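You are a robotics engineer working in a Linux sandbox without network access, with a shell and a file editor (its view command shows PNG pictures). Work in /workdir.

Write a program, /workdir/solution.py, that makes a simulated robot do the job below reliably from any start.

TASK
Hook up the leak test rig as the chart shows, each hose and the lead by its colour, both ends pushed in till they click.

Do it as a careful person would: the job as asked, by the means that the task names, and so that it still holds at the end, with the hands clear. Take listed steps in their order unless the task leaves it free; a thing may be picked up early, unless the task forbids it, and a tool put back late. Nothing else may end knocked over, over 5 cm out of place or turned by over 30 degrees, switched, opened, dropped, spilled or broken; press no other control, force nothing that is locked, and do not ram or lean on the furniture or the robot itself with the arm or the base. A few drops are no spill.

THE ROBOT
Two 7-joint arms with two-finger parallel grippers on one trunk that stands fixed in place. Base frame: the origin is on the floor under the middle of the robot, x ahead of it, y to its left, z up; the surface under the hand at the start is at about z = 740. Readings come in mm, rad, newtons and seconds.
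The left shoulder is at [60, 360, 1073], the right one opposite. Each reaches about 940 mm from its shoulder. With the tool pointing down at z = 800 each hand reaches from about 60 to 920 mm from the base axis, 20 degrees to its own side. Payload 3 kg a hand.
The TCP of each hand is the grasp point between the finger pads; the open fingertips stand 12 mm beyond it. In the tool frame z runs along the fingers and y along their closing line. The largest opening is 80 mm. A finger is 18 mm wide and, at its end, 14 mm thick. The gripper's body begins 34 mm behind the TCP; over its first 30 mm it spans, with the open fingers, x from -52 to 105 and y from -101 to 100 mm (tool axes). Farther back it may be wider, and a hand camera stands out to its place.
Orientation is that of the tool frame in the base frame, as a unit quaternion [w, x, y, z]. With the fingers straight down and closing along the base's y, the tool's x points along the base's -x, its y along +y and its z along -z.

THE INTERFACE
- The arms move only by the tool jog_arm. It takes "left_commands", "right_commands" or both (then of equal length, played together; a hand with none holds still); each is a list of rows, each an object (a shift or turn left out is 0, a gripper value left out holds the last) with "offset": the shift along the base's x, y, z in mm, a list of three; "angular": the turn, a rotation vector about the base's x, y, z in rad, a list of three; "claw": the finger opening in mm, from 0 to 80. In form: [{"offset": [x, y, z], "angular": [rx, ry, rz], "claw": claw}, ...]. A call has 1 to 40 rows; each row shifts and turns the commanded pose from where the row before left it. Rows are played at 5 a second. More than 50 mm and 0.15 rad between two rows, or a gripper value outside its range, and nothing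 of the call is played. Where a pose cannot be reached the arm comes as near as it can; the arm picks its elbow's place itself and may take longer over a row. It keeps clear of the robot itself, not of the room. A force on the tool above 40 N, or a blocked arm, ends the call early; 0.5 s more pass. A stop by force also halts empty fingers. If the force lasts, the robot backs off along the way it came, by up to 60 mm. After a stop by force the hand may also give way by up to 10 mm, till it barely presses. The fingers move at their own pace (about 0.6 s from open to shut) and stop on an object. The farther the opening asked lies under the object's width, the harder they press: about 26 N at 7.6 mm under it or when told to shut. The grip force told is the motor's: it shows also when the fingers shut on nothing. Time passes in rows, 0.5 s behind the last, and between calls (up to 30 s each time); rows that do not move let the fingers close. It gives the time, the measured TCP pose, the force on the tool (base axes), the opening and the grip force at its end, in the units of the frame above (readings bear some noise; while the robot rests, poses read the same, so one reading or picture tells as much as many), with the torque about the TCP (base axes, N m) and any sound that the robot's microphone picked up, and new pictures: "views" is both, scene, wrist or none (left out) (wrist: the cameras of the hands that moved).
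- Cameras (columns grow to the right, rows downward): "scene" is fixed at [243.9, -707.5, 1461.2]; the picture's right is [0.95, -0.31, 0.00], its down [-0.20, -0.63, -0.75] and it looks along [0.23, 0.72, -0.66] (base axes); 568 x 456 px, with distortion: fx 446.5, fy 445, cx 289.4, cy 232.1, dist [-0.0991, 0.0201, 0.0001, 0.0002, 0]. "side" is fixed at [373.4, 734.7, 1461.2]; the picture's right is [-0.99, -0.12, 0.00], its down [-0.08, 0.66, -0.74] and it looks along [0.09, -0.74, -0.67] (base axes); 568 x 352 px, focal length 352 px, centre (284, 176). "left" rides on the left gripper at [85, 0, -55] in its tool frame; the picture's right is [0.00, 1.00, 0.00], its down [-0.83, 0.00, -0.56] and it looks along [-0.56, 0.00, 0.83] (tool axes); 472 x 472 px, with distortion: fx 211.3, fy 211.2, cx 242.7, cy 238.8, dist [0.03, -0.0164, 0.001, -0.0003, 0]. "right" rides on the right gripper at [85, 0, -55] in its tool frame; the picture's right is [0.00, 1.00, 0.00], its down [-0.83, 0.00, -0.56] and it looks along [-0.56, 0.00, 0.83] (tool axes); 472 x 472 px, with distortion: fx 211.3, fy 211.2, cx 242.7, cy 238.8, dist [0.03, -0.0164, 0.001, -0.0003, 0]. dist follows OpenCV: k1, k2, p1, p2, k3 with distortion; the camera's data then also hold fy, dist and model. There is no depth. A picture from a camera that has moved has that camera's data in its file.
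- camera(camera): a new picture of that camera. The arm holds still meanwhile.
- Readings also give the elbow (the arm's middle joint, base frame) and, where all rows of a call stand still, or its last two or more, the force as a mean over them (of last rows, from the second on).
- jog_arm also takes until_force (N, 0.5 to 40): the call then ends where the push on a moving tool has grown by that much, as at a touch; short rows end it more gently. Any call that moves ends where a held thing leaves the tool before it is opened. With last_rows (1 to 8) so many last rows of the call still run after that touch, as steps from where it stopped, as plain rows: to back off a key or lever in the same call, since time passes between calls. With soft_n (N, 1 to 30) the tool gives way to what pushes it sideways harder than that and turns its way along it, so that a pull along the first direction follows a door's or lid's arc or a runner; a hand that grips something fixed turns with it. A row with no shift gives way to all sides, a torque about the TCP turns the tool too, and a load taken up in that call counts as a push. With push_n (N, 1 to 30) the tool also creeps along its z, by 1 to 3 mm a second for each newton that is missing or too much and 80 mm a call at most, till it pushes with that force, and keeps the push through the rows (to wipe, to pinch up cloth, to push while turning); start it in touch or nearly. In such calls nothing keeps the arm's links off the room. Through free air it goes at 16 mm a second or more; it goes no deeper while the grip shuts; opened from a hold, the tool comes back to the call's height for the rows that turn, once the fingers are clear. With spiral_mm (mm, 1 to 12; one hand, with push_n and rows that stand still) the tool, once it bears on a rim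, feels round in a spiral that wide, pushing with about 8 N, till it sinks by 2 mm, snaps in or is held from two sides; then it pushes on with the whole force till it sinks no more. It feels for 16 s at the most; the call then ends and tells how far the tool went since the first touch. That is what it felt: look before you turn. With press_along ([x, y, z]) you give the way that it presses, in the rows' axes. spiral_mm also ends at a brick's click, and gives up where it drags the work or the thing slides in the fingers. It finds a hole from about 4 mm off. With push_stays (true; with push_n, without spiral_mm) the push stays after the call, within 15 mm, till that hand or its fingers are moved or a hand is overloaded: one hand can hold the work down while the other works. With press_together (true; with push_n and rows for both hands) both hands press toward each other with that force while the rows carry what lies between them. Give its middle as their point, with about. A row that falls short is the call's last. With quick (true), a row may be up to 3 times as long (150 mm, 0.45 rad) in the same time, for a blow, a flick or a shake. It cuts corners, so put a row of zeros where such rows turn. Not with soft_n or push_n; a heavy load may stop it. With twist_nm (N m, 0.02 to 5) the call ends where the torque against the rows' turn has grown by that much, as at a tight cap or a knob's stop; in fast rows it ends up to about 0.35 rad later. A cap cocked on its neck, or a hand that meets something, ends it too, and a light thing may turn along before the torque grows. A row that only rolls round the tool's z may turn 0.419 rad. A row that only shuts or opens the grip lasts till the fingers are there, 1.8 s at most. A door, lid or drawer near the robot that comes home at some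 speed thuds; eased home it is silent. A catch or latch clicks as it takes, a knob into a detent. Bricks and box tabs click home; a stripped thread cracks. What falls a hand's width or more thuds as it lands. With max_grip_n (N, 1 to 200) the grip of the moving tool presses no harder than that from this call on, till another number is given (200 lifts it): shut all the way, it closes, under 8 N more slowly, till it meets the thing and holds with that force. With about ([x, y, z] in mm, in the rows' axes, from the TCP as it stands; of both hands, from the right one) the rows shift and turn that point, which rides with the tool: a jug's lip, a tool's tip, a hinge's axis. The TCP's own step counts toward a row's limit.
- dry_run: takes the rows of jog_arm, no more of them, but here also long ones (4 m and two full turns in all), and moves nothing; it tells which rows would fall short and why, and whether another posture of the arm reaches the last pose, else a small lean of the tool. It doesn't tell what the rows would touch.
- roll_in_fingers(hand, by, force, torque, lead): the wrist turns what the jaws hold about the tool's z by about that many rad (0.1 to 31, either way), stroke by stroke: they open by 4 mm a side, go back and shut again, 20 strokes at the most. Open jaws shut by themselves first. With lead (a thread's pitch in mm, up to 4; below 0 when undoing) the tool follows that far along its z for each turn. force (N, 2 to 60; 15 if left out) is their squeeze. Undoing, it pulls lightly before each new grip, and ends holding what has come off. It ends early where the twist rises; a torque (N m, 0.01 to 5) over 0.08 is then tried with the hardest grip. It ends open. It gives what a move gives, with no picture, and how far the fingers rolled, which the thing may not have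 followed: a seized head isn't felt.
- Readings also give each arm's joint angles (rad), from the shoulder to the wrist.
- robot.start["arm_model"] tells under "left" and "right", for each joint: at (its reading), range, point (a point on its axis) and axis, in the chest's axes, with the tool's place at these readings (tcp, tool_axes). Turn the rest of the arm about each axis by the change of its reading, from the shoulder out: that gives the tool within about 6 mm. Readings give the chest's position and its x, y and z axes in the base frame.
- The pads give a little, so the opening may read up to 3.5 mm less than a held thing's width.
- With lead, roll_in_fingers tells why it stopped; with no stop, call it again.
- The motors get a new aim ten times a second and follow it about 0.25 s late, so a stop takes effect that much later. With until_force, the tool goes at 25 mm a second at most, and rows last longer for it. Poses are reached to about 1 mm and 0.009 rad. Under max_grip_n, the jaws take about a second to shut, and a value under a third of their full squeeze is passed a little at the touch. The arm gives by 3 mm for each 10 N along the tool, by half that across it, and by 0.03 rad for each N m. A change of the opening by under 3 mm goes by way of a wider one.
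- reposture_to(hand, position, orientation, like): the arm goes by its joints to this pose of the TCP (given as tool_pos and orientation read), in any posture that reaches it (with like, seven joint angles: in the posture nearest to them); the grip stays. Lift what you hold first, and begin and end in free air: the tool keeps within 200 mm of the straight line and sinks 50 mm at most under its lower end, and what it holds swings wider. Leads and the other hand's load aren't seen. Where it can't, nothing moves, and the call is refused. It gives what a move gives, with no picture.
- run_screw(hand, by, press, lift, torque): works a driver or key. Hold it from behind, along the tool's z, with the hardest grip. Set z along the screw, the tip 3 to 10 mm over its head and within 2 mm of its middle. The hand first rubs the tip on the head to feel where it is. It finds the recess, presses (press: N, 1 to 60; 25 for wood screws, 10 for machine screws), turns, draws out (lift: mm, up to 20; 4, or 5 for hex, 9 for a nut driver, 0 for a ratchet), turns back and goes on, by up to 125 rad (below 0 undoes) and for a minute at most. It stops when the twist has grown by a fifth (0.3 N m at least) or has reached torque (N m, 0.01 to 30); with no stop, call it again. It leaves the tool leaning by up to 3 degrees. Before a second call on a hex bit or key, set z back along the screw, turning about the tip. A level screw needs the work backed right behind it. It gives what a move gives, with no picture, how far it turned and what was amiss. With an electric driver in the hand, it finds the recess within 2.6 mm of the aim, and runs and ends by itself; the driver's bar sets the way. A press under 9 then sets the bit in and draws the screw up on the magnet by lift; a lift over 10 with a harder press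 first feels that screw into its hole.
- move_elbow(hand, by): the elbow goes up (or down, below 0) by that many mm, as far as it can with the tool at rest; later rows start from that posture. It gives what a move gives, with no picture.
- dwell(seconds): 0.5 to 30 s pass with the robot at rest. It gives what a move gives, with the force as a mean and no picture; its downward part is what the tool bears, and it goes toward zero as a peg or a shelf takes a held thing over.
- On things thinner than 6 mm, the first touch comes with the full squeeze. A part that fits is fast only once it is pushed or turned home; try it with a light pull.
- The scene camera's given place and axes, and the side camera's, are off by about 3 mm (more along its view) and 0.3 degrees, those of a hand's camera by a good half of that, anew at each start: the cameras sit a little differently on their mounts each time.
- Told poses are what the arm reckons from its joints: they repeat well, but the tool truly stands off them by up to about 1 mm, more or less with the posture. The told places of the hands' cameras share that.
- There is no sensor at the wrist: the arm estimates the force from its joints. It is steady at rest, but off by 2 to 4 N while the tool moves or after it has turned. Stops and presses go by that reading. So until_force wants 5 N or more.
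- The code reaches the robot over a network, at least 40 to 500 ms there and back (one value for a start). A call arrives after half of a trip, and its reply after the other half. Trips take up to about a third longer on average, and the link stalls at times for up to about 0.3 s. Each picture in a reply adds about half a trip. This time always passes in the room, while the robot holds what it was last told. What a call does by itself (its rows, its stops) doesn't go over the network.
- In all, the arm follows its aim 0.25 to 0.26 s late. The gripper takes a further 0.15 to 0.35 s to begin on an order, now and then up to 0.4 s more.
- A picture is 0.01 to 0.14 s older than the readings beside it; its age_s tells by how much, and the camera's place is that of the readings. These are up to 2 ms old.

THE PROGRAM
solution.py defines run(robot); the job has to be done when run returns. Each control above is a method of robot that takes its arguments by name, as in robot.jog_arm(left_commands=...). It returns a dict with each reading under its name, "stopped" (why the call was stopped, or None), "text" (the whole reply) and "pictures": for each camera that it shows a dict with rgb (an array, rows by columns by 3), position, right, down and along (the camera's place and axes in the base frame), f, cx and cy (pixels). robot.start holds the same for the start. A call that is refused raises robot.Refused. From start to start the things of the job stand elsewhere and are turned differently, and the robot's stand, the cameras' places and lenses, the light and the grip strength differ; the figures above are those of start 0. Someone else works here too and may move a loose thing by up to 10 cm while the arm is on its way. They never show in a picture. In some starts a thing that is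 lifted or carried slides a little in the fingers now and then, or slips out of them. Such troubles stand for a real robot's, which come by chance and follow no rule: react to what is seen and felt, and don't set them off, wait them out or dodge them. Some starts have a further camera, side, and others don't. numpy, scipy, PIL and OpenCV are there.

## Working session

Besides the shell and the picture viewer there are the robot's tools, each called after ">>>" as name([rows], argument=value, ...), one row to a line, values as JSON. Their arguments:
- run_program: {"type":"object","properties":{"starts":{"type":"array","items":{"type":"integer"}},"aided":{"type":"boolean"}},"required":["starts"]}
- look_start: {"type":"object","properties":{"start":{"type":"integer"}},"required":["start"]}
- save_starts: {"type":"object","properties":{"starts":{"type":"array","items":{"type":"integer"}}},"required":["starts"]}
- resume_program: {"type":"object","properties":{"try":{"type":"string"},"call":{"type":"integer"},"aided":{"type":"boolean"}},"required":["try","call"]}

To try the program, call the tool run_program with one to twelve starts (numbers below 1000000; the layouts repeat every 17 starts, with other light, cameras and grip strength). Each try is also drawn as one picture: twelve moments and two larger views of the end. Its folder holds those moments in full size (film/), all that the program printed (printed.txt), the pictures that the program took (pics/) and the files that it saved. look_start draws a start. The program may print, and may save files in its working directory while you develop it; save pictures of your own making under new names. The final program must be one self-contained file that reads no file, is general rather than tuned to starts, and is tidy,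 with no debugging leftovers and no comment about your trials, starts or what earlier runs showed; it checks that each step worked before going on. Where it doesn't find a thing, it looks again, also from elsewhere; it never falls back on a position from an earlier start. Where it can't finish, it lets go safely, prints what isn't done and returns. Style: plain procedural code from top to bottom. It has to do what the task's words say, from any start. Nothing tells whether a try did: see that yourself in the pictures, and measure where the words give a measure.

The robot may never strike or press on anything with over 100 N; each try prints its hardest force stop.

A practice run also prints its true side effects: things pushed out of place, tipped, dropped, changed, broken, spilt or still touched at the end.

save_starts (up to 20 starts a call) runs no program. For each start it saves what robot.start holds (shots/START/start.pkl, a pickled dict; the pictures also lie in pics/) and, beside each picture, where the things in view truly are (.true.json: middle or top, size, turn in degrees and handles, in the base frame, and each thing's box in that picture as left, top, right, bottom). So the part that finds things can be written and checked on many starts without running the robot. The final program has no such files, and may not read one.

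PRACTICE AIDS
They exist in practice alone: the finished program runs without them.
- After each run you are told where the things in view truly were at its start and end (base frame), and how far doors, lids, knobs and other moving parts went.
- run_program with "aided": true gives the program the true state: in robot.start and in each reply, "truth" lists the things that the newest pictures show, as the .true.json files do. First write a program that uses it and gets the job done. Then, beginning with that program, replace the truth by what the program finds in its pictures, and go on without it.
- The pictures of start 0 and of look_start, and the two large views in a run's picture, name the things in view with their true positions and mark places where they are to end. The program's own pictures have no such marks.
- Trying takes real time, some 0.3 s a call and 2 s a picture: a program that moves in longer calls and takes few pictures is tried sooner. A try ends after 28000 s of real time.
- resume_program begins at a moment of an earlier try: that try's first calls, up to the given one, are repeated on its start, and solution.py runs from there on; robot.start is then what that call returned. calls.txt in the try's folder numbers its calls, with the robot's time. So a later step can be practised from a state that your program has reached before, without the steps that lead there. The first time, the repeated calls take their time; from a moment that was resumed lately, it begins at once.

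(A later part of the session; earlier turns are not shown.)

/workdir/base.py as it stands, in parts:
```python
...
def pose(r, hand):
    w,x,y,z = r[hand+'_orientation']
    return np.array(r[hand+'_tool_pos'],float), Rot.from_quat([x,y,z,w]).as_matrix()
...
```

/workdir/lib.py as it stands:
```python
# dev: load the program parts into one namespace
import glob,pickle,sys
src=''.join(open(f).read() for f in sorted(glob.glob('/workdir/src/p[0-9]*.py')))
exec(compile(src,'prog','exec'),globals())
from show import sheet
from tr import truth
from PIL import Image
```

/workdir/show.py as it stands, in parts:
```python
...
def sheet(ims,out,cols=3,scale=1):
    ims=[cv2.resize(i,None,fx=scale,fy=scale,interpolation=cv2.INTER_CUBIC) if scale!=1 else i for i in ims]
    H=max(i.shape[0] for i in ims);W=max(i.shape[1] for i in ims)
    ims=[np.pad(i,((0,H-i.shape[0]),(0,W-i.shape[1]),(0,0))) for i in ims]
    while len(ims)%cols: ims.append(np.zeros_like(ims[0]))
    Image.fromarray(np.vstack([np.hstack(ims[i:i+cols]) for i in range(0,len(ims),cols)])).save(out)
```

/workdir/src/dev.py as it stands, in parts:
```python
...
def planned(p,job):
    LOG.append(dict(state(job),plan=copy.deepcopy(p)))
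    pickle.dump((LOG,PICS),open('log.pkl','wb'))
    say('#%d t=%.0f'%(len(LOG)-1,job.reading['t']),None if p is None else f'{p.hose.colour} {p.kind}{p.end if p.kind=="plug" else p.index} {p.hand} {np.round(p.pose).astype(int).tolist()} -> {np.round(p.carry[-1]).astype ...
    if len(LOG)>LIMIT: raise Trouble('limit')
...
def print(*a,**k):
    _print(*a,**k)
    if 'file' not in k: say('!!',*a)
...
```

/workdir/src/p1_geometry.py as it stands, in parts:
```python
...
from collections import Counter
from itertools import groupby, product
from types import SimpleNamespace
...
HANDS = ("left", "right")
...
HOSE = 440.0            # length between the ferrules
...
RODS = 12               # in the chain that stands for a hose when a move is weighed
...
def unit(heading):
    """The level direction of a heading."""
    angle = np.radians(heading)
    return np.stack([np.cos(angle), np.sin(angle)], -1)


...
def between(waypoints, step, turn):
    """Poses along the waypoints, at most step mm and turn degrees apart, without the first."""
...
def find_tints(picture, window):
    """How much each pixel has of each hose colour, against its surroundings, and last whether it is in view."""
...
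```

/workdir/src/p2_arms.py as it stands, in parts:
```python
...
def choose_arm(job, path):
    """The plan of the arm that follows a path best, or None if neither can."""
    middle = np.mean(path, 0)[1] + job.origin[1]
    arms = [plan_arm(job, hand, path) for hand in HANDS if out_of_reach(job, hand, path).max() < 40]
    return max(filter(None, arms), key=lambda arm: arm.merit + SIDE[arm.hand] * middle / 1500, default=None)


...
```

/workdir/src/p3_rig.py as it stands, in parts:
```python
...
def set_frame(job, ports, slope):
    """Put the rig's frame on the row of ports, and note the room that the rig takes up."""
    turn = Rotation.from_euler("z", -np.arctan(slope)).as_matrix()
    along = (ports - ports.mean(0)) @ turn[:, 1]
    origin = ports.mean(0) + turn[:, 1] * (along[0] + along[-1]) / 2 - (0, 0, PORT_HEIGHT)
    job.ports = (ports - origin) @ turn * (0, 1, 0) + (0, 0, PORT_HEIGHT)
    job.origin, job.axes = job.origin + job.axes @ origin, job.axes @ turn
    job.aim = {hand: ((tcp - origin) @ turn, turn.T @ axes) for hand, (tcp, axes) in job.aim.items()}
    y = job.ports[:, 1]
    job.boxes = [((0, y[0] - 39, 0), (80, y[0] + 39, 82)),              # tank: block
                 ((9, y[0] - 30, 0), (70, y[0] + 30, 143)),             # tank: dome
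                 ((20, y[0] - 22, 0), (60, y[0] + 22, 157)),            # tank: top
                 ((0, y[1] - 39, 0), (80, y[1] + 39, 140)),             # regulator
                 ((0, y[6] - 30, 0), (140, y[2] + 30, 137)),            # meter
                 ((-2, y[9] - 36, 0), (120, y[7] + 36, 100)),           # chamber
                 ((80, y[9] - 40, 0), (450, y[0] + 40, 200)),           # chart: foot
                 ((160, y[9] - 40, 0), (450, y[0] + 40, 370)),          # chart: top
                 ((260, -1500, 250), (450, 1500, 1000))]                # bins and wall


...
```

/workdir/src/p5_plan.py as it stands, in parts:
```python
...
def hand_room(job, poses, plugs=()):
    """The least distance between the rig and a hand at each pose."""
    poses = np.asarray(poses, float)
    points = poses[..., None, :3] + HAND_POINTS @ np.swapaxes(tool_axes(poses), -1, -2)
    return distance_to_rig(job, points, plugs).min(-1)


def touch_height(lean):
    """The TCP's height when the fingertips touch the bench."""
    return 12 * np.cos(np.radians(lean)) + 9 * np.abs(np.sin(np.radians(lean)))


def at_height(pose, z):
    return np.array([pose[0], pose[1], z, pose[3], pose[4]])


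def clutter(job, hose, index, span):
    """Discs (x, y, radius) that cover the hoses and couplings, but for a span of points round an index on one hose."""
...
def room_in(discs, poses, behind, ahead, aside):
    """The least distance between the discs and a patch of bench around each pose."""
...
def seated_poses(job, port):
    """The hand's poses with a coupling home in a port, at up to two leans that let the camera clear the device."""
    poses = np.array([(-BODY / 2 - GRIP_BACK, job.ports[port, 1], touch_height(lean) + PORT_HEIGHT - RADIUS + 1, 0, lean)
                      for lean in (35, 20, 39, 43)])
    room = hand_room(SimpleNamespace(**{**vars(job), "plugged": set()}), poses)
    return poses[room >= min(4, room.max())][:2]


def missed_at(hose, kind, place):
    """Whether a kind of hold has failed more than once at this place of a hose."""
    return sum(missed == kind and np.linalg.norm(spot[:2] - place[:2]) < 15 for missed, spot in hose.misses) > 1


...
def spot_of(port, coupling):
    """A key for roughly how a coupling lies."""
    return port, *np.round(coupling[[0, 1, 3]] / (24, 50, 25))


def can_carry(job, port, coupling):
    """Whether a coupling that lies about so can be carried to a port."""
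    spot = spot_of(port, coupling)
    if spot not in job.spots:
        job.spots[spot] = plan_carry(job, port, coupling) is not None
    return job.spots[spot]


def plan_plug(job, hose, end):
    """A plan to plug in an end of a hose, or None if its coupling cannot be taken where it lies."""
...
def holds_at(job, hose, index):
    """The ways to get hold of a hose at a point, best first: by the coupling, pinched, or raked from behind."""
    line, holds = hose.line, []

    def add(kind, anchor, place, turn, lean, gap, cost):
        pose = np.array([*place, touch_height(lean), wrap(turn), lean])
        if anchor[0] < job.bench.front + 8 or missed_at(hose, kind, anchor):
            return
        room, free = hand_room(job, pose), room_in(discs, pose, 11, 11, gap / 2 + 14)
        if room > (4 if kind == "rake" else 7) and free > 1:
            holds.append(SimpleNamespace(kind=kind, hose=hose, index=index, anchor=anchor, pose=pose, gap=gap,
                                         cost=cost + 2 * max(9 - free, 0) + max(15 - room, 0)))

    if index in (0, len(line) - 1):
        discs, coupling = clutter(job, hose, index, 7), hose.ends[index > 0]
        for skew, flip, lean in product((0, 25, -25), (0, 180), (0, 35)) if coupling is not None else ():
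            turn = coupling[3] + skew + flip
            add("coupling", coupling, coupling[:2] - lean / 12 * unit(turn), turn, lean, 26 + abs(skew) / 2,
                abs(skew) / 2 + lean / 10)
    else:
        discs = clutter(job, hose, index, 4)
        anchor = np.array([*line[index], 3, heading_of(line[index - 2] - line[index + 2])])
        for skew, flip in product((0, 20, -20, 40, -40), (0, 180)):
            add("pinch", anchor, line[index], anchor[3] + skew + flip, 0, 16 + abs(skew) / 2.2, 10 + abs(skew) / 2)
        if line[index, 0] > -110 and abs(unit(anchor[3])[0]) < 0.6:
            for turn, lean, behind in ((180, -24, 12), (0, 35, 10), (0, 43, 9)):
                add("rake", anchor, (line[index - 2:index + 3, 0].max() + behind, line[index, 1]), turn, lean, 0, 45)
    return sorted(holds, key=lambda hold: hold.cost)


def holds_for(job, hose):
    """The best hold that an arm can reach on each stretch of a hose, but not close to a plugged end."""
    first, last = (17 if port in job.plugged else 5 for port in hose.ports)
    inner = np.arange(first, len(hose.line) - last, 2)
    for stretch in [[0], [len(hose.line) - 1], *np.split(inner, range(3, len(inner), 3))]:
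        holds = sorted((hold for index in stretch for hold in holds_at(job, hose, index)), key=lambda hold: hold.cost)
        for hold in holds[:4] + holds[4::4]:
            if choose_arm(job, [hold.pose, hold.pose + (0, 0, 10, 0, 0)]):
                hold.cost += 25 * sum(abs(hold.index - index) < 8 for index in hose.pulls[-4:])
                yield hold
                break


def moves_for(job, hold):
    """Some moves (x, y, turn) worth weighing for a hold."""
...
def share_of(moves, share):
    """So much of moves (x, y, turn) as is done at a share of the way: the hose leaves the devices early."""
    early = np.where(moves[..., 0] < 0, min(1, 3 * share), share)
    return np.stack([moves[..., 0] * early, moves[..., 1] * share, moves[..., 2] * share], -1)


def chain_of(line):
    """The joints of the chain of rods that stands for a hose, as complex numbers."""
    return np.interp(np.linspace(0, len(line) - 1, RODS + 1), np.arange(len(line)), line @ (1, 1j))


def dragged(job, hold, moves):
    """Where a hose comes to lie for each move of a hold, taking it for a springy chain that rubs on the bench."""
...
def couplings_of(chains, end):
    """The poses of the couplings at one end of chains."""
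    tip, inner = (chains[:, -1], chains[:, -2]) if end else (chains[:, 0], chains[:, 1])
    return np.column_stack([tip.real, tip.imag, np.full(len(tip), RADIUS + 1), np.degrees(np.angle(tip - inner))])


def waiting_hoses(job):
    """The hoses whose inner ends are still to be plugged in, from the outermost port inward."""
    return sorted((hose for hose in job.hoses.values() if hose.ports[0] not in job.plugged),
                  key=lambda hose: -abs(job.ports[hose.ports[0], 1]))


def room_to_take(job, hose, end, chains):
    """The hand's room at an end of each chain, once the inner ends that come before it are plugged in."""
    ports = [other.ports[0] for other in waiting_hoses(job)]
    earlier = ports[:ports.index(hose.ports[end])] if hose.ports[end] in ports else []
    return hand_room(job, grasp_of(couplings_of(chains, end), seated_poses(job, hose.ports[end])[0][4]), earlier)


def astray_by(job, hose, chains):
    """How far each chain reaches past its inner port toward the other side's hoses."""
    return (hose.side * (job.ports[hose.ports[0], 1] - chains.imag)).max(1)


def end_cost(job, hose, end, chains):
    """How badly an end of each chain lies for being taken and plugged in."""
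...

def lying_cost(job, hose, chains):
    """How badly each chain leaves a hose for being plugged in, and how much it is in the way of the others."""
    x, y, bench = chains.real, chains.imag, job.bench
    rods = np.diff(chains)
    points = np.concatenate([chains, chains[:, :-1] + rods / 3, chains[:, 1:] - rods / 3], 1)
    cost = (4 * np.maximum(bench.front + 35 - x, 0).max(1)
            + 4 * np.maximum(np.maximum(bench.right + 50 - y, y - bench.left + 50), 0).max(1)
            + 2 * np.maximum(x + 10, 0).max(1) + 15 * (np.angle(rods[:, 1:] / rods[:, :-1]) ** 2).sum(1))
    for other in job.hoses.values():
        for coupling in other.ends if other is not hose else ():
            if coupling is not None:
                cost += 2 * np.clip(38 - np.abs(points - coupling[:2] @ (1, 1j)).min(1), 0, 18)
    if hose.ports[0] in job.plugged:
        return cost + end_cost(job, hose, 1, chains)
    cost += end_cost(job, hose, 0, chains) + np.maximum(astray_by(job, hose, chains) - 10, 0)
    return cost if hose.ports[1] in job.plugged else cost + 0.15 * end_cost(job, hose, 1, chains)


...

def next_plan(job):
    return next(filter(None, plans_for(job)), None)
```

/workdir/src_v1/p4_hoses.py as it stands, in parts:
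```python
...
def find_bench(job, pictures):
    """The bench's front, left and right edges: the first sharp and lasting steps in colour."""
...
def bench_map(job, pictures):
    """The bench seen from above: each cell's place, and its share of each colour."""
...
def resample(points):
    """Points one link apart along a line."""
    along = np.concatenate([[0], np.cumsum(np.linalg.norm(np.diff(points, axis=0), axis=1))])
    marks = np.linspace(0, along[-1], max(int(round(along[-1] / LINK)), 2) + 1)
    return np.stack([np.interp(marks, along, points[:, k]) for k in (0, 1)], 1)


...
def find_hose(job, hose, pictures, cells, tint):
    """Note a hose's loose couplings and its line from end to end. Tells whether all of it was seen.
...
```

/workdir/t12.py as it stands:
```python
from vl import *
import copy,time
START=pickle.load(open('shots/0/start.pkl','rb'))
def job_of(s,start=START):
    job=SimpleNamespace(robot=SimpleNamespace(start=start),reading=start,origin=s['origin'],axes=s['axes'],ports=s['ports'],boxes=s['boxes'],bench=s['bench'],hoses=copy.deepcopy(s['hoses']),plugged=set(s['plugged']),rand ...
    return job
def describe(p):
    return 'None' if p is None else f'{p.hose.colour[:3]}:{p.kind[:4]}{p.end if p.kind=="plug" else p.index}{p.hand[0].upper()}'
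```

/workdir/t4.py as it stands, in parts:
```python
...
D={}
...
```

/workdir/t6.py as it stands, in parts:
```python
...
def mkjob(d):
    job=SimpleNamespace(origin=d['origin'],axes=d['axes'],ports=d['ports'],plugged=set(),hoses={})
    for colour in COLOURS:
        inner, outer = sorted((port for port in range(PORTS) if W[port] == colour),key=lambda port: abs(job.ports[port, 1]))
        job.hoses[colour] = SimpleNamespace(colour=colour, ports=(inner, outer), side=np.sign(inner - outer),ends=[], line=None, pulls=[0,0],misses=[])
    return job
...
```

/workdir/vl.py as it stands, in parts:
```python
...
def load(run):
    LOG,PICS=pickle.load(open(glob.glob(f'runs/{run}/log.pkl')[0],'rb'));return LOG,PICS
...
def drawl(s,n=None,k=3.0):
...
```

```bash
cd /workdir && python - <<'E'
p='src/p3_rig.py';s=open(p).read()
s=s.replace('''                 ((9, y[0] - 30, 0), (70, y[0] + 30, 143)),             # tank: dome
                 ((20, y[0] - 22, 0), (60, y[0] + 22, 157)),            # tank: top
''','''                 ((10, y[0] - 30, 0), (70, y[0] + 30, 148)),            # tank: dome
                 ((26, y[0] - 18, 0), (60, y[0] + 18, 157)),            # tank: top
''')
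open(p,'w').write(s)
p='src/p5_plan.py';s=open(p).read()
s=s.replace('for lean in (35, 20, 39, 43)])','for lean in (35, 20, 39)])')
open(p,'w').write(s)
E
cat > t11.py <<'E'
# offline rollout of the planner with its own hose model: python t11.py starts...
from t12 import *
from t6 import D,mkjob
def fresh(d,origin=None):
    job=mkjob(d);job.robot=SimpleNamespace(start=START);job.reading=START;job.aim={}
    job.random=np.random.default_rng(0);job.spots={};job.failed={h:[] for h in HANDS}
    o,a=d['origin'],d['axes'];set_frame(job,d['ports'],0.0);job.origin,job.axes=o,a
    P=[find_tints(p,51) for p in d['survey']]
    find_bench(job,P);cells,tints=bench_map(job,P)
    for k,h in enumerate(job.hoses.values()): find_hose(job,h,P,cells,tints[...,k]);h.pulls=[]
    if origin is not None: job.origin=np.array(origin,float)
    return job
def state(job,p): return dict(hoses=copy.deepcopy(job.hoses),plugged=set(job.plugged),ports=job.ports,boxes=job.boxes,bench=job.bench,plan=copy.deepcopy(p))
def apply(job,p):
    h=p.hose
    if p.kind=='plug':
        port=h.ports[p.end];p.index=p.end*(len(h.line)-1)
        c=dragged(job,p,np.array([[-25-p.anchor[0],job.ports[port,1]-p.anchor[1],-p.anchor[3]]]));job.plugged.add(port)
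    else:
        h.pulls.append(p.index);c=dragged(job,p,(p.carry[-1]-p.carry[0])[None,[0,1,3]])
    h.line=resample(np.c_[c[0].real,c[0].imag])
    h.ends=[None if h.ports[e] in job.plugged else couplings_of(c,e)[0] for e in(0,1)]
def rollout(job,name,N=40):
    o=f'{name}:';t=time.time();S=[]
    for n in range(N):
        p=next_plan(job);S.append(state(job,p))
        if p is None: break
        o+=' '+describe(p);apply(job,p)
    print(o,'| plugged',len(job.plugged),'steps',n,'cpu/step',round((time.time()-t)/(n+1),1),flush=True);return S
if __name__=='__main__':
    for s in map(int,sys.argv[1:]):
        S=rollout(fresh(D[s]),s);pickle.dump(S,open(f'v/roll{s}.pkl','wb'))
    sheet([drawl(s,n) for n,s in enumerate(S)],'v/a.png',3)
E
export OMP_NUM_THREADS=1 OPENBLAS_NUM_THREADS=1; (python t11.py 27 29 > /tmp/a.txt 2>&1 &  python t11.py 35 38 > /tmp/b.txt 2>&1; wait); cat /tmp/a.txt /tmp/b.txt
```

```text
27: yel:coup49L red:pinc17L blu:coup49L bla:pinc33R gre:rake21R gre:pinc29R bla:pinc31R red:coup0L bla:plug0R blu:plug0R gre:pinc11R gre:plug0R yel:plug0R red:plug0L blu:plug1L red:plug1R yel:pinc39R yel:plug1R bla:coup48R bla:plug1R gre:coup48R gre:plug1R | plugged 10 steps 22 cpu/step 4.7
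29: red:pinc35R yel:coup0R blu:pinc29R gre:pinc39R bla:coup0L bla:pinc13L bla:pinc5L bla:pinc29R bla:plug0L blu:pinc9R blu:plug0R gre:plug0R yel:pinc25R yel:plug0R red:pinc17R red:plug0L gre:plug1R yel:plug1L red:plug1R blu:coup49L blu:plug1L | plugged 9 steps 21 cpu/step 4.7
35: yel:pinc29L gre:pinc9R red:pinc17R blu:pinc27L bla:coup0L bla:pinc15R bla:plug0L blu:plug0R gre:plug0R yel:pinc5L yel:plug0R red:plug0L blu:plug1L gre:plug1R yel:plug1L red:coup49R red:plug1R | plugged 9 steps 17 cpu/step 2.6
38: red:pinc41R gre:pinc23L blu:coup49L yel:pinc29L blu:pinc5R bla:coup0L bla:pinc13R bla:plug0L blu:plug0L gre:plug0L yel:plug0L red:plug0L blu:plug1L red:plug1L gre:pinc33L gre:plug1R yel:coup48L yel:plug1L | plugged 9 steps 18 cpu/step 6.9
```

View /workdir/v/a.png

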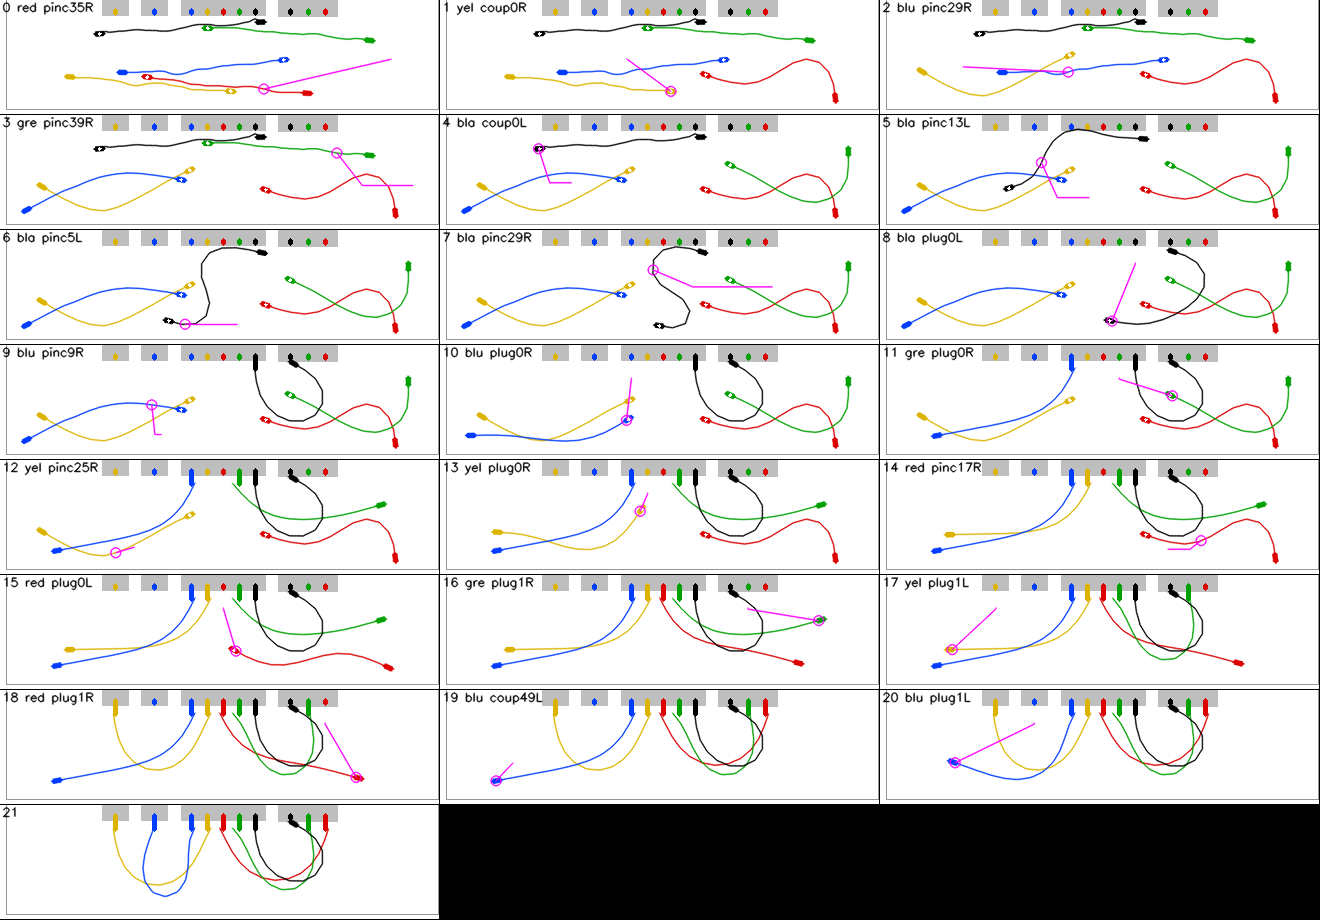

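```bash
cd /workdir && cat > t23.py <<'E'
from t11 import *
S=pickle.load(open('v/roll29.pkl','rb'));job=fresh(D[29]);job.hoses=S[21]['hoses'];job.plugged=S[21]['plugged']
h=job.hoses['black']
print([(i,h.line[i].round().tolist(),len(holds_at(job,h,i))) for i in range(17,len(h.line)-5,2)])
for hold in holds_for(job,h): print(hold.kind,hold.index,hold.pose.round(),len(moves_for(job,hold)))
E
python t23.py
```

```text
[(17, [-169.0, -179.0], 0), (19, [-177.0, -198.0], 0), (21, [-181.0, -217.0], 0), (23, [-181.0, -238.0], 0), (25, [-177.0, -257.0], 0), (27, [-169.0, -275.0], 0), (29, [-156.0, -290.0], 0), (31, [-139.0, -301.0], 0), (33, [-120.0, -306.0], 0), (35, [-100.0, -306.0], 0), (37, [-81.0, -300.0], 0), (39, [-64.0, -290.0], 0), (41, [-49.0, -277.0], 0), (43, [-36.0, -262.0], 0)]
```

```bash
cd /workdir && python - <<'E'
p='src/p5_plan.py';s=open(p).read()
old=s[s.index('def lying_cost'):s.index('def next_plan')]
new='''def short_by(job, hose, chains):
    """How far the outer end of each chain is from being drawn out to the hose's own side."""
    parking = np.clip(job.ports[hose.ports[0], 1] + hose.side * HOSE, job.bench.right + 100, job.bench.left - 100)
    return np.maximum(hose.side * (parking - chains[:, -1].imag), 0)


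def lying_cost(job, hose, chains):
    """How badly each chain leaves a hose for being plugged in, and how much it is in the way of the others."""
    x, y, bench = chains.real, chains.imag, job.bench
    rods = np.diff(chains)
    points = np.concatenate([chains, chains[:, :-1] + rods / 3, chains[:, 1:] - rods / 3], 1)
    cost = (4 * np.maximum(bench.front + 35 - x, 0).max(1)
            + 4 * np.maximum(np.maximum(bench.right + 50 - y, y - bench.left + 50), 0).max(1)
            + 2 * np.maximum(x + 10, 0).max(1) + 40 * (np.angle(rods[:, 1:] / rods[:, :-1]) ** 2).sum(1))
    for other in job.hoses.values():
        if other is not hose and other.line is not None:
            cost += 2 * (np.abs(chains[..., None] - other.line[::2] @ (1, 1j)).min(2) < 30).sum(1)
            cost += sum(2 * np.clip(38 - np.abs(points - coupling[:2] @ (1, 1j)).min(1), 0, 18)
                        for coupling in other.ends if coupling is not None)
    ends = loose_ends(job, hose)
    if ends[:1] == [0]:
        cost += np.maximum(astray_by(job, hose, chains) - 10, 0)
    if len(ends) == 2:
        cost += 0.5 * short_by(job, hose, chains)
    return cost + sum(weight * end_cost(job, hose, end, chains) for weight, end in zip((1, 0.25), ends))


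def pull_options(job, hose, end):
    """Ways to move a hose, best first, each with its cost and the pose in which it leaves the coupling at an end."""
    options = {}
    for hold in holds_for(job, hose):
        moves = moves_for(job, hold)
        if not len(moves):
            continue
        chains = dragged(job, hold, moves)
        landing = room_in(clutter(job, hose, 0, np.inf), hold.pose + np.insert(moves, [2, 3], 0, 1), 11, 11, 27)
        doubt = 0.04 + 0.008 * min(hold.index, len(hose.line) - hold.index)
        costs = (lying_cost(job, hose, chains) + doubt * np.hypot(moves[:, 0], moves[:, 1]) + 0.1 * np.abs(moves[:, 2])
                 + 2 * np.clip(5 - landing, 0, 15))
        for cost, change, coupling in zip(costs, moves, couplings_of(chains, end)):
            key = hold.index, spot_of(end, coupling)
            if key not in options or cost < options[key].cost:
                options[key] = SimpleNamespace(cost=cost, hold=hold, change=change, coupling=coupling)
    return sorted(options.values(), key=lambda option: option.cost + option.hold.cost)


def plan_pull(job, hose, gain):
    """A plan to move a hose so that it lies better by a gain, if possible so that it can be plugged in next."""
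    end, chain = int(hose.ports[0] in job.plugged), chain_of(hose.line)[None]
    port, options = hose.ports[end], pull_options(job, hose, end)
    enough = lying_cost(job, hose, chain)[0] - gain
    hopeful = []
    if hose.ends[end] is not None:
        stuck = missed_at(hose, "plug", hose.ends[end]) or not can_carry(job, port, hose.ends[end])
        hopeful = [option for option in options if job.spots.get(spot_of(port, option.coupling), True)
                   and option.cost < min(enough + 100 * stuck, options[0].cost + 70)]
    for option in join((option for option in hopeful[:30] if can_carry(job, port, option.coupling)),
                       [option for option in options if option.cost < enough][:20]):
        hold, lift = option.hold, 0 if option.hold.kind == "rake" else 32
        carry = [hold.pose + np.insert(share_of(option.change, share), [2, 3], (lift, 0)) for share in (0, 1 / 3, 1)]
        path = [hold.pose, *carry, at_height(carry[-1], hold.pose[2])]
        arm = hand_room(job, between(path, 15, 8)).min() > 4 and choose_arm(job, path)
        if arm:
            return SimpleNamespace(**vars(hold), **vars(arm), carry=carry)
    return None


def plans_for(job):
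    """The steps to try, the most urgent first; None stands for one that cannot be planned.

    First the hoses are drawn apart and away from the devices, so that none will have to be threaded round another.
    Then the inner ends are plugged in from the outermost port inward, and last the outer ends from the innermost out.
    """
    hoses = [hose for hose in job.hoses.values() if hose.line is not None]
    waiting = [hose for hose in waiting_hoses(job) if hose.line is not None]
    for hose in sorted(waiting, key=lambda hose: hose.line[:, 0].mean()):
        chain, patience = chain_of(hose.line)[None], 20 * len(hose.pulls)
        if len(hose.pulls) < 6 and (astray_by(job, hose, chain) > 60 + patience or room_to_take(job, hose, 0, chain) < 8
                                    or loose_ends(job, hose) == [0, 1] and short_by(job, hose, chain) > 90 + patience):
            yield plan_pull(job, hose, 25)
    outer = sorted((hose for hose in hoses if loose_ends(job, hose) == [1]), key=lambda hose: abs(job.ports[hose.ports[1], 1]))
    for hose in waiting + outer:
        end = loose_ends(job, hose)[0]
        yield plan_plug(job, hose, end)
        if len(hose.pulls) < 10:
            yield plan_pull(job, hose, 15)
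            for other in hoses:
                if other is not hose and np.linalg.norm(other.line - hose.line[-end], axis=1).min() < 40:
                    yield plan_pull(job, other, 15)
    for hose in sorted(waiting + outer, key=lambda hose: len(hose.pulls)):
        yield plan_pull(job, hose, -60)
    for hose in sorted(hoses, key=lambda hose: len(hose.pulls)):
        yield plan_pull(job, hose, 0)


'''
s=s.replace(old,new)
s=s.replace('''def waiting_hoses(job):''','''def loose_ends(job, hose):
    return [end for end, port in enumerate(hose.ports) if port not in job.plugged]


def waiting_hoses(job):''')
s=s.replace("16 + abs(skew) / 2.2, 10 + abs(skew) / 2)","16 + abs(skew) / 2.2, 20 + abs(skew) / 2)")
open(p,'w').write(s)
p='src/p1_geometry.py';s=open(p).read()
s=s.replace('from itertools import groupby, product','from itertools import chain as join, groupby, product')
open(p,'w').write(s)
E
export OMP_NUM_THREADS=1 OPENBLAS_NUM_THREADS=1; (python t11.py 27 29 28 30 31 32 > /tmp/a.txt 2>&1 &  python t11.py 35 38 33 37 41 42 > /tmp/b.txt 2>&1; wait); cat /tmp/a.txt /tmp/b.txt
```

```text
Still running in the background as job /tmp/bash_jobs.1000/7bace08b29a2 (pid 3962).
```

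```bash
cd /workdir && cat /tmp/a.txt /tmp/b.txt; cat > vr.py <<'E'
from vl import *
ims=[]
for s in sys.argv[1:]:
    S=pickle.load(open(f'v/roll{s}.pkl','rb'));k=[n for n,x in enumerate(S) if x['plan'] and x['plan'].kind=='plug'][0]
    ims+=[drawl(x,f'{s}/{n}') for n,x in enumerate(S) if n<=k]
sheet(ims,'v/a.png',4,.9)
E
python vr.py 27 29 35 32
```

```text
27: yel:pinc43L red:coup49R blu:coup49L bla:pinc33R bla:pinc27L bla:coup49R bla:plug0R blu:coup0L blu:plug0R yel:pinc35R yel:plug0R red:plug0L blu:plug1L bla:plug1R yel:plug1R red:plug1R | plugged 8 steps 16 cpu/step 6.9
29: red:pinc41R yel:coup0R blu:coup49L gre:coup49R gre:coup0L bla:coup0L bla:coup0L bla:plug0L blu:coup0L blu:plug0R gre:plug0L yel:plug0R red:plug0L blu:plug1L gre:plug1R yel:plug1L red:plug1R | plugged 9 steps 17 cpu/step 4.7
28: yel:coup0L gre:pinc17L red:pinc29R bla:coup0R bla:coup0R bla:coup0R bla:pinc17R bla:plug0R red:coup48R blu:rake31L blu:coup49R blu:pinc7R blu:plug0R gre:plug0L yel:plug0R blu:plug1R gre:coup49R red:pinc15R red:plug0R gre:plug1R yel:plug1L red:plug1R | plugged 9 steps 22 cpu/step 5.9
30: yel:coup49L red:pinc11L gre:coup0L blu:pinc35L bla:pinc31R bla:pinc39R bla:plug0L blu:plug0L gre:plug0L yel:plug0R red:plug0L blu:plug1L bla:coup48R bla:plug1R gre:plug1R red:plug1R yel:plug1L | plugged 10 steps 17 cpu/step 3.0
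31: yel:coup49L red:coup49R blu:pinc33R gre:coup49R gre:pinc35R bla:rake5L bla:coup0L bla:plug0L blu:plug0R gre:pinc5R gre:plug0L yel:plug0R red:plug0L blu:plug1L gre:plug1R yel:pinc41L yel:plug1L red:plug1R | plugged 9 steps 18 cpu/step 3.4
32: red:coup49R yel:coup48L blu:pinc39L gre:coup48R bla:rake21R bla:pinc29R bla:pinc5R bla:plug0R blu:plug0R gre:plug0R yel:plug0R red:plug0L blu:plug1L bla:pinc35R bla:plug1R gre:plug1R red:plug1R yel:plug1L | plugged 10 steps 18 cpu/step 1.8
35: yel:coup49L gre:pinc9R red:coup49R blu:pinc39L bla:coup0L bla:coup0L bla:coup0R bla:coup0R bla:pinc11R bla:plug0R blu:plug0R gre:coup0R gre:plug0L yel:plug0R red:coup0R red:plug0L blu:plug1L bla:pinc29R gre:plug1R red:plug1R yel:plug1L bla:pinc31R bla:pinc33R bla:plug1R | plugged 10 steps 24 cpu/step 3.2
38: red:coup48R gre:coup49R blu:coup49L blu:pinc15R bla:coup0L bla:pinc5R bla:pinc11R bla:pinc29L bla:pinc35R bla:pinc41R bla:plug0L blu:plug0L bla:coup48R gre:pinc29R gre:coup0L gre:plug0L yel:plug0R red:plug0L blu:plug1L bla:plug1R gre:coup48R gre:plug1R yel:coup49L yel:plug1L red:plug1L | plugged 10 steps 25 cpu/step 10.7
33: yel:coup48L red:coup48R blu:pinc9L bla:rake11L bla:pinc29L bla:coup0L bla:pinc29L bla:pinc41R gre:rake35R gre:pinc39R bla:plug0L blu:plug0R gre:coup48R gre:plug0R yel:plug0R red:plug0L blu:plug1L bla:pinc41R bla:plug1R gre:plug1R yel:plug1L red:plug1R | plugged 10 steps 22 cpu/step 3.3
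37: yel:coup0L red:coup48R gre:coup49R blu:pinc35R bla:rake41L bla:pinc27L bla:coup48R bla:plug0L blu:plug0R gre:plug0L yel:plug0R red:plug0L blu:plug1L bla:plug1R gre:plug1R yel:plug1L red:plug1R | plugged 10 steps 17 cpu/step 3.4
41: yel:coup49L red:coup49R blu:pinc35L gre:pinc39R bla:rake39R bla:pinc27L bla:pinc29R bla:coup49R bla:pinc11R bla:plug0L blu:plug0L gre:pinc7L gre:plug0L yel:plug0L red:plug0L blu:plug1L bla:plug1R gre:coup48R gre:plug1R yel:plug1L red:plug1R | plugged 10 steps 21 cpu/step 2.4
42: yel:coup49L red:coup49R gre:coup0L bla:rake5L bla:coup0L bla:coup0L bla:pinc17R bla:pinc43R blu:coup49L bla:plug0L blu:plug0L gre:plug0L yel:plug0R red:plug0R blu:plug1L bla:plug1R gre:plug1R yel:plug1L red:plug1R | plugged 10 steps 19 cpu/step 1.8
```

View /workdir/v/a.png

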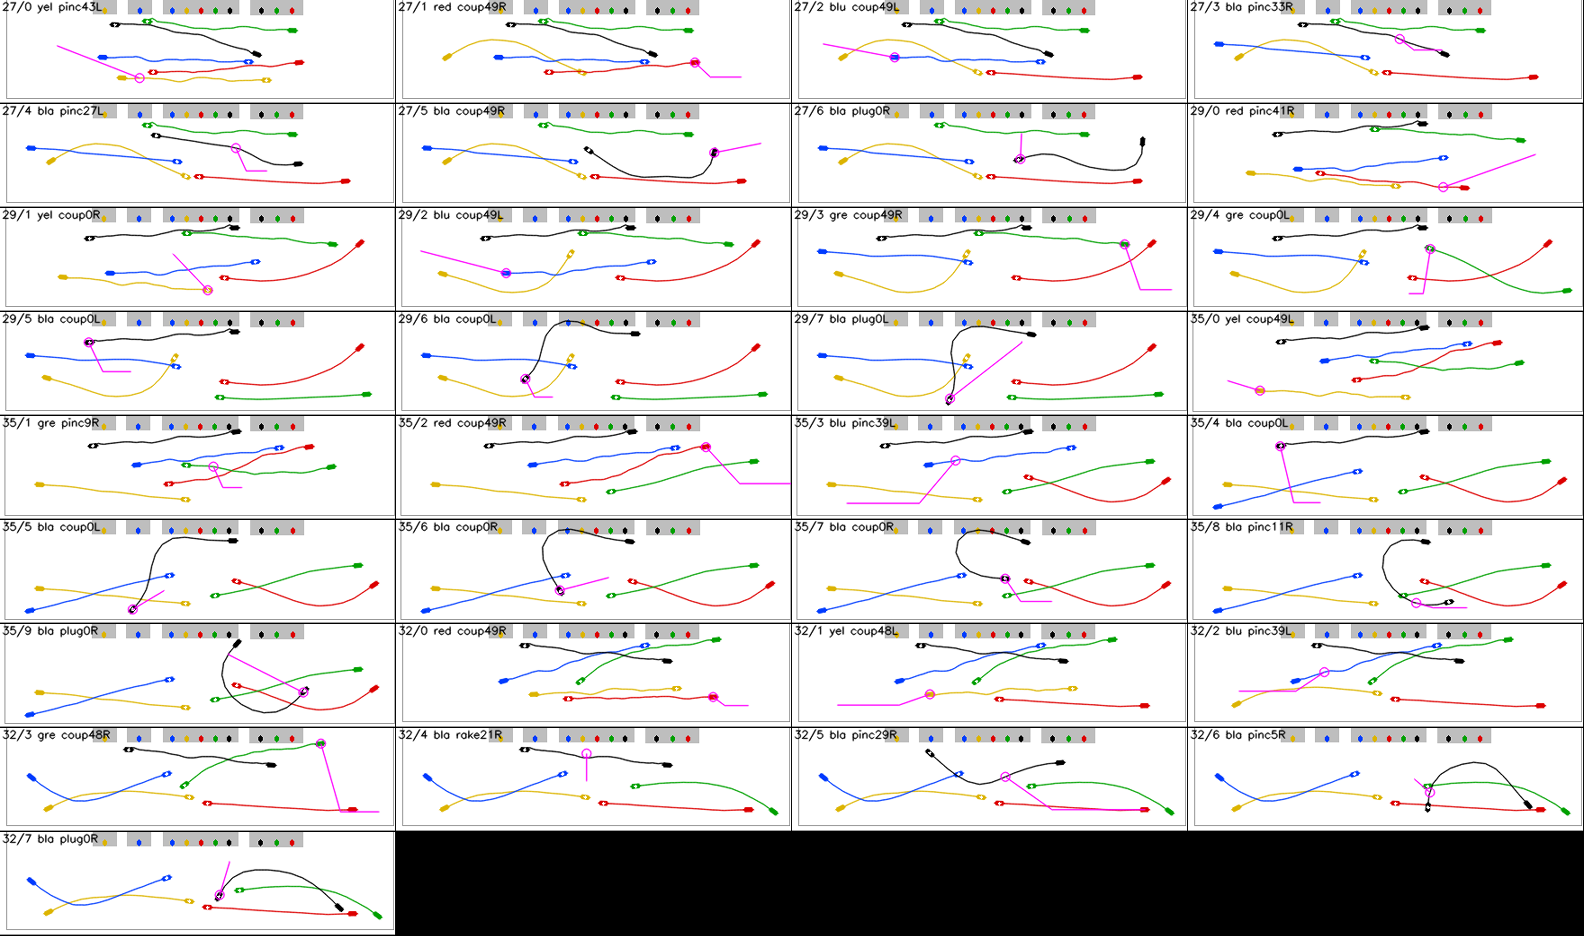

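```bash
cd /workdir && cat > t23.py <<'E'
from t11 import *
import t19
for s,c in((27,'green'),(29,'black'),(35,'black'),(28,'black')):
    job=fresh(D[s]);h=job.hoses[c];print(s,c,job.origin.round(),np.round(h.ends).tolist())
    print([(i,int(h.line[i,0]),''.join(x.kind[0] for x in holds_at(job,h,i))) for i in [0,*range(5,len(h.line)-5,2),len(h.line)-1] if holds_at(job,h,i)])
    for hold in holds_for(job,h): print('  ',hold.kind,hold.index,hold.pose.round(),len(moves_for(job,hold)))
job=fresh(D[27]);h=job.hoses['green']
for turn,lean in((85,35),(85,0),(-95,0)):
    p=np.array([*(h.ends[1][:2]-lean/12*unit(turn)),touch_height(lean),turn,lean]);print(p.round(),hand_room(job,p))
E
python t23.py
```

```text
27 green [ 508. -113.  740.] [[-25.0, 171.0, 9.0, 84.0], [-55.0, -313.0, 9.0, -93.0]]
[(19, -47, 'rr'), (21, -48, 'rr'), (23, -51, 'rr'), (25, -50, 'rr'), (27, -48, 'rr'), (35, -43, 'rr'), (37, -45, 'rr'), (39, -49, 'rr'), (41, -53, 'rrr'), (43, -53, 'rrr'), (45, -52, 'rrr')]
   rake 21 [ -36.  -28.   15. -180.  -24.] 5
   rake 23 [ -36.  -48.   15. -180.  -24.] 5
   rake 37 [ -34. -186.   15.    0.   43.] 5
   rake 41 [ -40. -225.   15.    0.   35.] 5
29 black [510. -64. 740.] [[-55.0, 362.0, 9.0, 94.0], [-20.0, -121.0, 8.0, -88.0]]
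[(0, -54, 'cc'), (5, -48, 'rr'), (7, -46, 'rr'), (9, -44, 'r'), (17, -45, 'r'), (19, -46, 'r')]
   coupling 0 [-55. 365.  15. -86.  35.] 481
   rake 5 [-38. 314.  15.   0.  43.] 5
   rake 19 [ -33.  173.   15. -180.  -24.] 5
35 black [660. -66. 740.] [[-53.0, 351.0, 9.0, 95.0], [-7.0, -126.0, 9.0, -81.0]]
[(0, -53, 'c'), (5, -46, 'r'), (7, -44, 'r'), (9, -41, 'r')]
   coupling 0 [-55. 354.  15. -60.  35.] 499
   rake 5 [-35. 304.  15.   0.  43.] 5
28 black [ 511. -113.  740.] [[-79.0, 400.0, 9.0, 93.0], [-24.0, -82.0, 8.0, -78.0]]
[(0, -78, 'ccccccc'), (5, -73, 'rrr'), (7, -72, 'rrr'), (9, -70, 'rrr'), (11, -68, 'rrr'), (13, -69, 'rrr'), (15, -71, 'rrr'), (17, -72, 'rrr'), (19, -73, 'rrr'), (21, -73, 'rrr')]
   coupling 0 [-79. 400.  12.  93.   0.] 493
   rake 5 [ -60.  353.   15. -180.  -24.] 5
   rake 13 [-58. 274.  15.   0.  35.] 5
   rake 17 [-63. 235.  15.   0.  43.] 5
[ -56. -316.   15.   85.   35.] -25.693362779954498
[ -55. -313.   12.   85.    0.] -46.0
[ -55. -313.   12.  -95.    0.] -46.0
```

```bash
cd /workdir && python - <<'E'
p='src/p5_plan.py';s=open(p).read()
old=s[s.index('def lying_cost'):s.index('def next_plan')]
new='''def shape_cost(job, hose, chains):
    """How bent each chain is, how near to the bench's edges, and how much it is in the way of the other hoses."""
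    x, y, bench = chains.real, chains.imag, job.bench
    rods = np.diff(chains)
    points = np.concatenate([chains, chains[:, :-1] + rods / 3, chains[:, 1:] - rods / 3], 1)
    cost = (4 * np.maximum(bench.front + 35 - x, 0).max(1)
            + 4 * np.maximum(np.maximum(bench.right + 50 - y, y - bench.left + 50), 0).max(1)
            + 2 * np.maximum(x + 10, 0).max(1) + 40 * (np.angle(rods[:, 1:] / rods[:, :-1]) ** 2).sum(1))
    for other in job.hoses.values():
        if other is not hose and other.line is not None:
            cost += 2 * (np.abs(chains[..., None] - other.line[::2] @ (1, 1j)).min(2) < 30).sum(1)
            cost += sum(2 * np.clip(38 - np.abs(points - coupling[:2] @ (1, 1j)).min(1), 0, 18)
                        for coupling in other.ends if coupling is not None)
    return cost


def hiding_cost(job, hose, chains):
    """How close each chain, and most of all its outer part, lies to the devices, where the hand cannot get at it."""
    depth = np.maximum(chains.real + 135, 0) * (np.abs(chains.imag) < job.ports[0, 1] + 140)
    return 2 * depth[:, -4:].min(1) + 2 * depth[:, RODS // 2:].min(1) + 2 * depth.mean(1) + shape_cost(job, hose, chains) / 2


def lying_cost(job, hose, chains):
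    """How badly each chain leaves a hose for being plugged in."""
    ends, cost = loose_ends(job, hose), shape_cost(job, hose, chains)
    if 0 in ends:
        cost += np.maximum(astray_by(job, hose, chains) - 10, 0)
    if len(ends) == 2:
        cost += 0.5 * short_by(job, hose, chains)
    return cost + sum(weight * end_cost(job, hose, end, chains) for weight, end in zip((1, 0.25), ends))


def pull_options(job, hose, end, rate, first):
    """Ways to move a hose, best first, each with its cost and the pose in which it leaves the coupling at an end."""
    options = {}
    for hold in holds_for(job, hose, first):
        moves = moves_for(job, hold)
        if not len(moves):
            continue
        chains = dragged(job, hold, moves)
        landing = room_in(clutter(job, hose, 0, np.inf), hold.pose + np.insert(moves, [2, 3], 0, 1), 11, 11, 27)
        doubt = 0.04 + 0.008 * min(hold.index, len(hose.line) - hold.index)
        costs = (rate(job, hose, chains) + doubt * np.hypot(moves[:, 0], moves[:, 1]) + 0.1 * np.abs(moves[:, 2])
                 + 2 * np.clip(5 - landing, 0, 15))
        for cost, change, coupling in zip(costs, moves, couplings_of(chains, end)):
            key = hold.index, spot_of(end, coupling)
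            if key not in options or cost < options[key].cost:
                options[key] = SimpleNamespace(cost=cost, hold=hold, change=change, coupling=coupling)
    return sorted(options.values(), key=lambda option: option.cost + option.hold.cost)


def plan_pull(job, hose, gain, rate=lying_cost, first=0):
    """A plan to move a hose, held from a first point on, so that it rates better by a gain. None if there is none.

    Moves after which the next end can be carried to its port are preferred.
    """
    end = int(hose.ports[0] in job.plugged)
    port, options = hose.ports[end], pull_options(job, hose, end, rate, first)
    enough, hopeful = rate(job, hose, chain_of(hose.line)[None])[0] - gain, []
    if hose.ends[end] is not None and rate is lying_cost and not first:
        stuck = missed_at(hose, "plug", hose.ends[end]) or not can_carry(job, port, hose.ends[end])
        hopeful = [option for option in options if job.spots.get(spot_of(port, option.coupling), True)
                   and option.cost < min(enough + 100 * stuck, options[0].cost + 70)]
    for option in join((option for option in hopeful[:30] if can_carry(job, port, option.coupling)),
                       [option for option in options if option.cost < enough][:20]):
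        hold, lift = option.hold, 0 if option.hold.kind == "rake" else 32
        carry = [hold.pose + np.insert(share_of(option.change, share), [2, 3], (lift, 0)) for share in (0, 1 / 3, 1)]
        path = [hold.pose, *carry, at_height(carry[-1], hold.pose[2])]
        arm = hand_room(job, between(path, 15, 8)).min() > 4 and choose_arm(job, path)
        if arm:
            return SimpleNamespace(**vars(hold), **vars(arm), carry=carry)
    return None


def plans_to_clear(job, hose):
    """The steps to try for drawing a hose out to its own side, with room for the hand at its inner end."""
    chain, patience, outer_part = chain_of(hose.line)[None], 15 * len(hose.pulls), len(hose.line) - 14
    short = loose_ends(job, hose) == [0, 1] and short_by(job, hose, chain) > 90 + patience
    astray = astray_by(job, hose, chain) > 60 + patience
    if (short or astray) and sum(index >= outer_part for index in hose.pulls) < 2:
        yield plan_pull(job, hose, 40, first=outer_part)
        yield plan_pull(job, hose, 30, hiding_cost)
    if short or astray or room_to_take(job, hose, 0, chain) < 8:
        yield plan_pull(job, hose, 25)


def plans_for(job):
    """The steps to try, the most urgent first; None stands for one that cannot be planned.

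    First the hoses are drawn apart and away from the devices, so that none will have to be threaded round another.
    Then the inner ends are plugged in from the outermost port inward, and last the outer ends from the innermost out.
    """
    hoses = [hose for hose in job.hoses.values() if hose.line is not None]
    waiting = [hose for hose in waiting_hoses(job) if hose.line is not None]
    for hose in sorted(waiting, key=lambda hose: hose.line[:, 0].mean()):
        if len(hose.pulls) < 8:
            yield from plans_to_clear(job, hose)
    outer = sorted((hose for hose in hoses if loose_ends(job, hose) == [1]), key=lambda hose: abs(job.ports[hose.ports[1], 1]))
    for hose in waiting + outer:
        end = loose_ends(job, hose)[0]
        yield plan_plug(job, hose, end)
        if len(hose.pulls) < 12:
            yield plan_pull(job, hose, 15)
            for other in hoses:
                if other is not hose and np.linalg.norm(other.line - hose.line[-end], axis=1).min() < 40:
                    yield plan_pull(job, other, 15)
    for hose in sorted(waiting + outer, key=lambda hose: len(hose.pulls)):
        yield plan_pull(job, hose, 15, hiding_cost)
        yield plan_pull(job, hose, -60)
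    for hose in sorted(hoses, key=lambda hose: len(hose.pulls)):
        yield plan_pull(job, hose, 0)


'''
s=s.replace(old,new)
old=s[s.index('def holds_for'):s.index('        for hold in holds[:4]')]
new='''def holds_for(job, hose, first):
    """The best hold that an arm can reach on each stretch of a hose from a first point on, not close to a plugged end."""
    margins = [17 if port in job.plugged else 5 for port in hose.ports]
    inner = np.arange(margins[0], len(hose.line) - margins[1], 2)
    for stretch in [[0], [len(hose.line) - 1], *np.split(inner, range(3, len(inner), 3))]:
        holds = [hold for index in stretch if index >= first for hold in holds_at(job, hose, index)]
        holds.sort(key=lambda hold: hold.cost)
'''
s=s.replace(old,new)
s=s.replace('''    return sorted(holds, key=lambda hold: hold.cost)


def holds_for''','''    return holds


def holds_for''').replace("at a point, best first: by","at a point: by")
open(p,'w').write(s)
E
export OMP_NUM_THREADS=1 OPENBLAS_NUM_THREADS=1; (python t11.py 27 29 28 > /tmp/a.txt 2>&1 &  python t11.py 35 38 32 42 > /tmp/b.txt 2>&1; wait); cat /tmp/a.txt /tmp/b.txt; python vr.py 27 29 35 28
```

```text
27: yel:coup49L red:coup49R blu:coup49L bla:pinc39L bla:coup49R gre:rake37L gre:pinc37R bla:plug0R blu:plug0R gre:coup49R gre:plug0R yel:plug0R red:plug0L blu:plug1L bla:coup48R bla:plug1R gre:plug1R yel:plug1L red:plug1R | plugged 10 steps 19 cpu/step 2.3
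29: red:pinc41R yel:coup49L blu:coup49L gre:coup49R gre:coup0L bla:coup0L bla:coup49L bla:pinc41R bla:pinc27R bla:coup0R bla:plug0L blu:plug0R gre:plug0L yel:plug0R red:plug0L blu:plug1L bla:plug1R gre:plug1R yel:plug1R red:plug1R | plugged 10 steps 20 cpu/step 3.3
28: yel:coup49L gre:coup49R red:coup0R red:coup48R red:coup48R bla:coup0R bla:pinc41L bla:pinc41R bla:pinc29R blu:rake31L blu:pinc39R bla:coup49R bla:pinc7L bla:plug0R blu:plug0R gre:plug0R yel:plug0R red:plug0L blu:plug1L bla:plug1R gre:plug1R yel:plug1L red:plug1R | plugged 10 steps 23 cpu/step 2.6
35: yel:coup49L gre:coup49R red:coup49R blu:pinc39L bla:coup0L bla:pinc35R bla:coup48R bla:coup48R bla:coup48R bla:plug0L blu:plug0R gre:plug0R yel:plug0R red:plug0L blu:coup48L blu:plug1L bla:plug1R gre:coup49R gre:plug1R red:plug1R yel:plug1L | plugged 10 steps 21 cpu/step 1.4
38: red:pinc41R gre:coup49R blu:coup49L blu:rake5L bla:coup0L bla:coup49L bla:coup49L bla:rake5R bla:coup0L bla:coup48L bla:coup0L bla:pinc39L bla:coup48R blu:plug0R gre:plug0L red:coup0L bla:plug0L yel:plug0R red:plug0L blu:plug1L bla:pinc31L bla:plug1R gre:coup48R gre:plug1R yel:coup49L yel:plug1L red:plug1L | plugged 10 steps 27 cpu/step 15.8
32: red:coup49R yel:coup48L blu:pinc39L gre:coup48R bla:rake35R bla:pinc35R bla:coup0R bla:plug0R blu:plug0R gre:plug0R yel:pinc39L yel:plug0R red:plug0L blu:plug1L bla:plug1R gre:plug1R red:plug1R yel:plug1L | plugged 10 steps 18 cpu/step 1.5
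42: yel:coup49L red:coup49R gre:coup49R bla:rake29R bla:pinc43R bla:coup48R bla:coup0R blu:coup49L blu:pinc9L bla:plug0R blu:plug0R gre:plug0R yel:plug0R red:plug0L blu:plug1L bla:plug1R gre:plug1R yel:plug1L red:plug1R | plugged 10 steps 19 cpu/step 1.7
```

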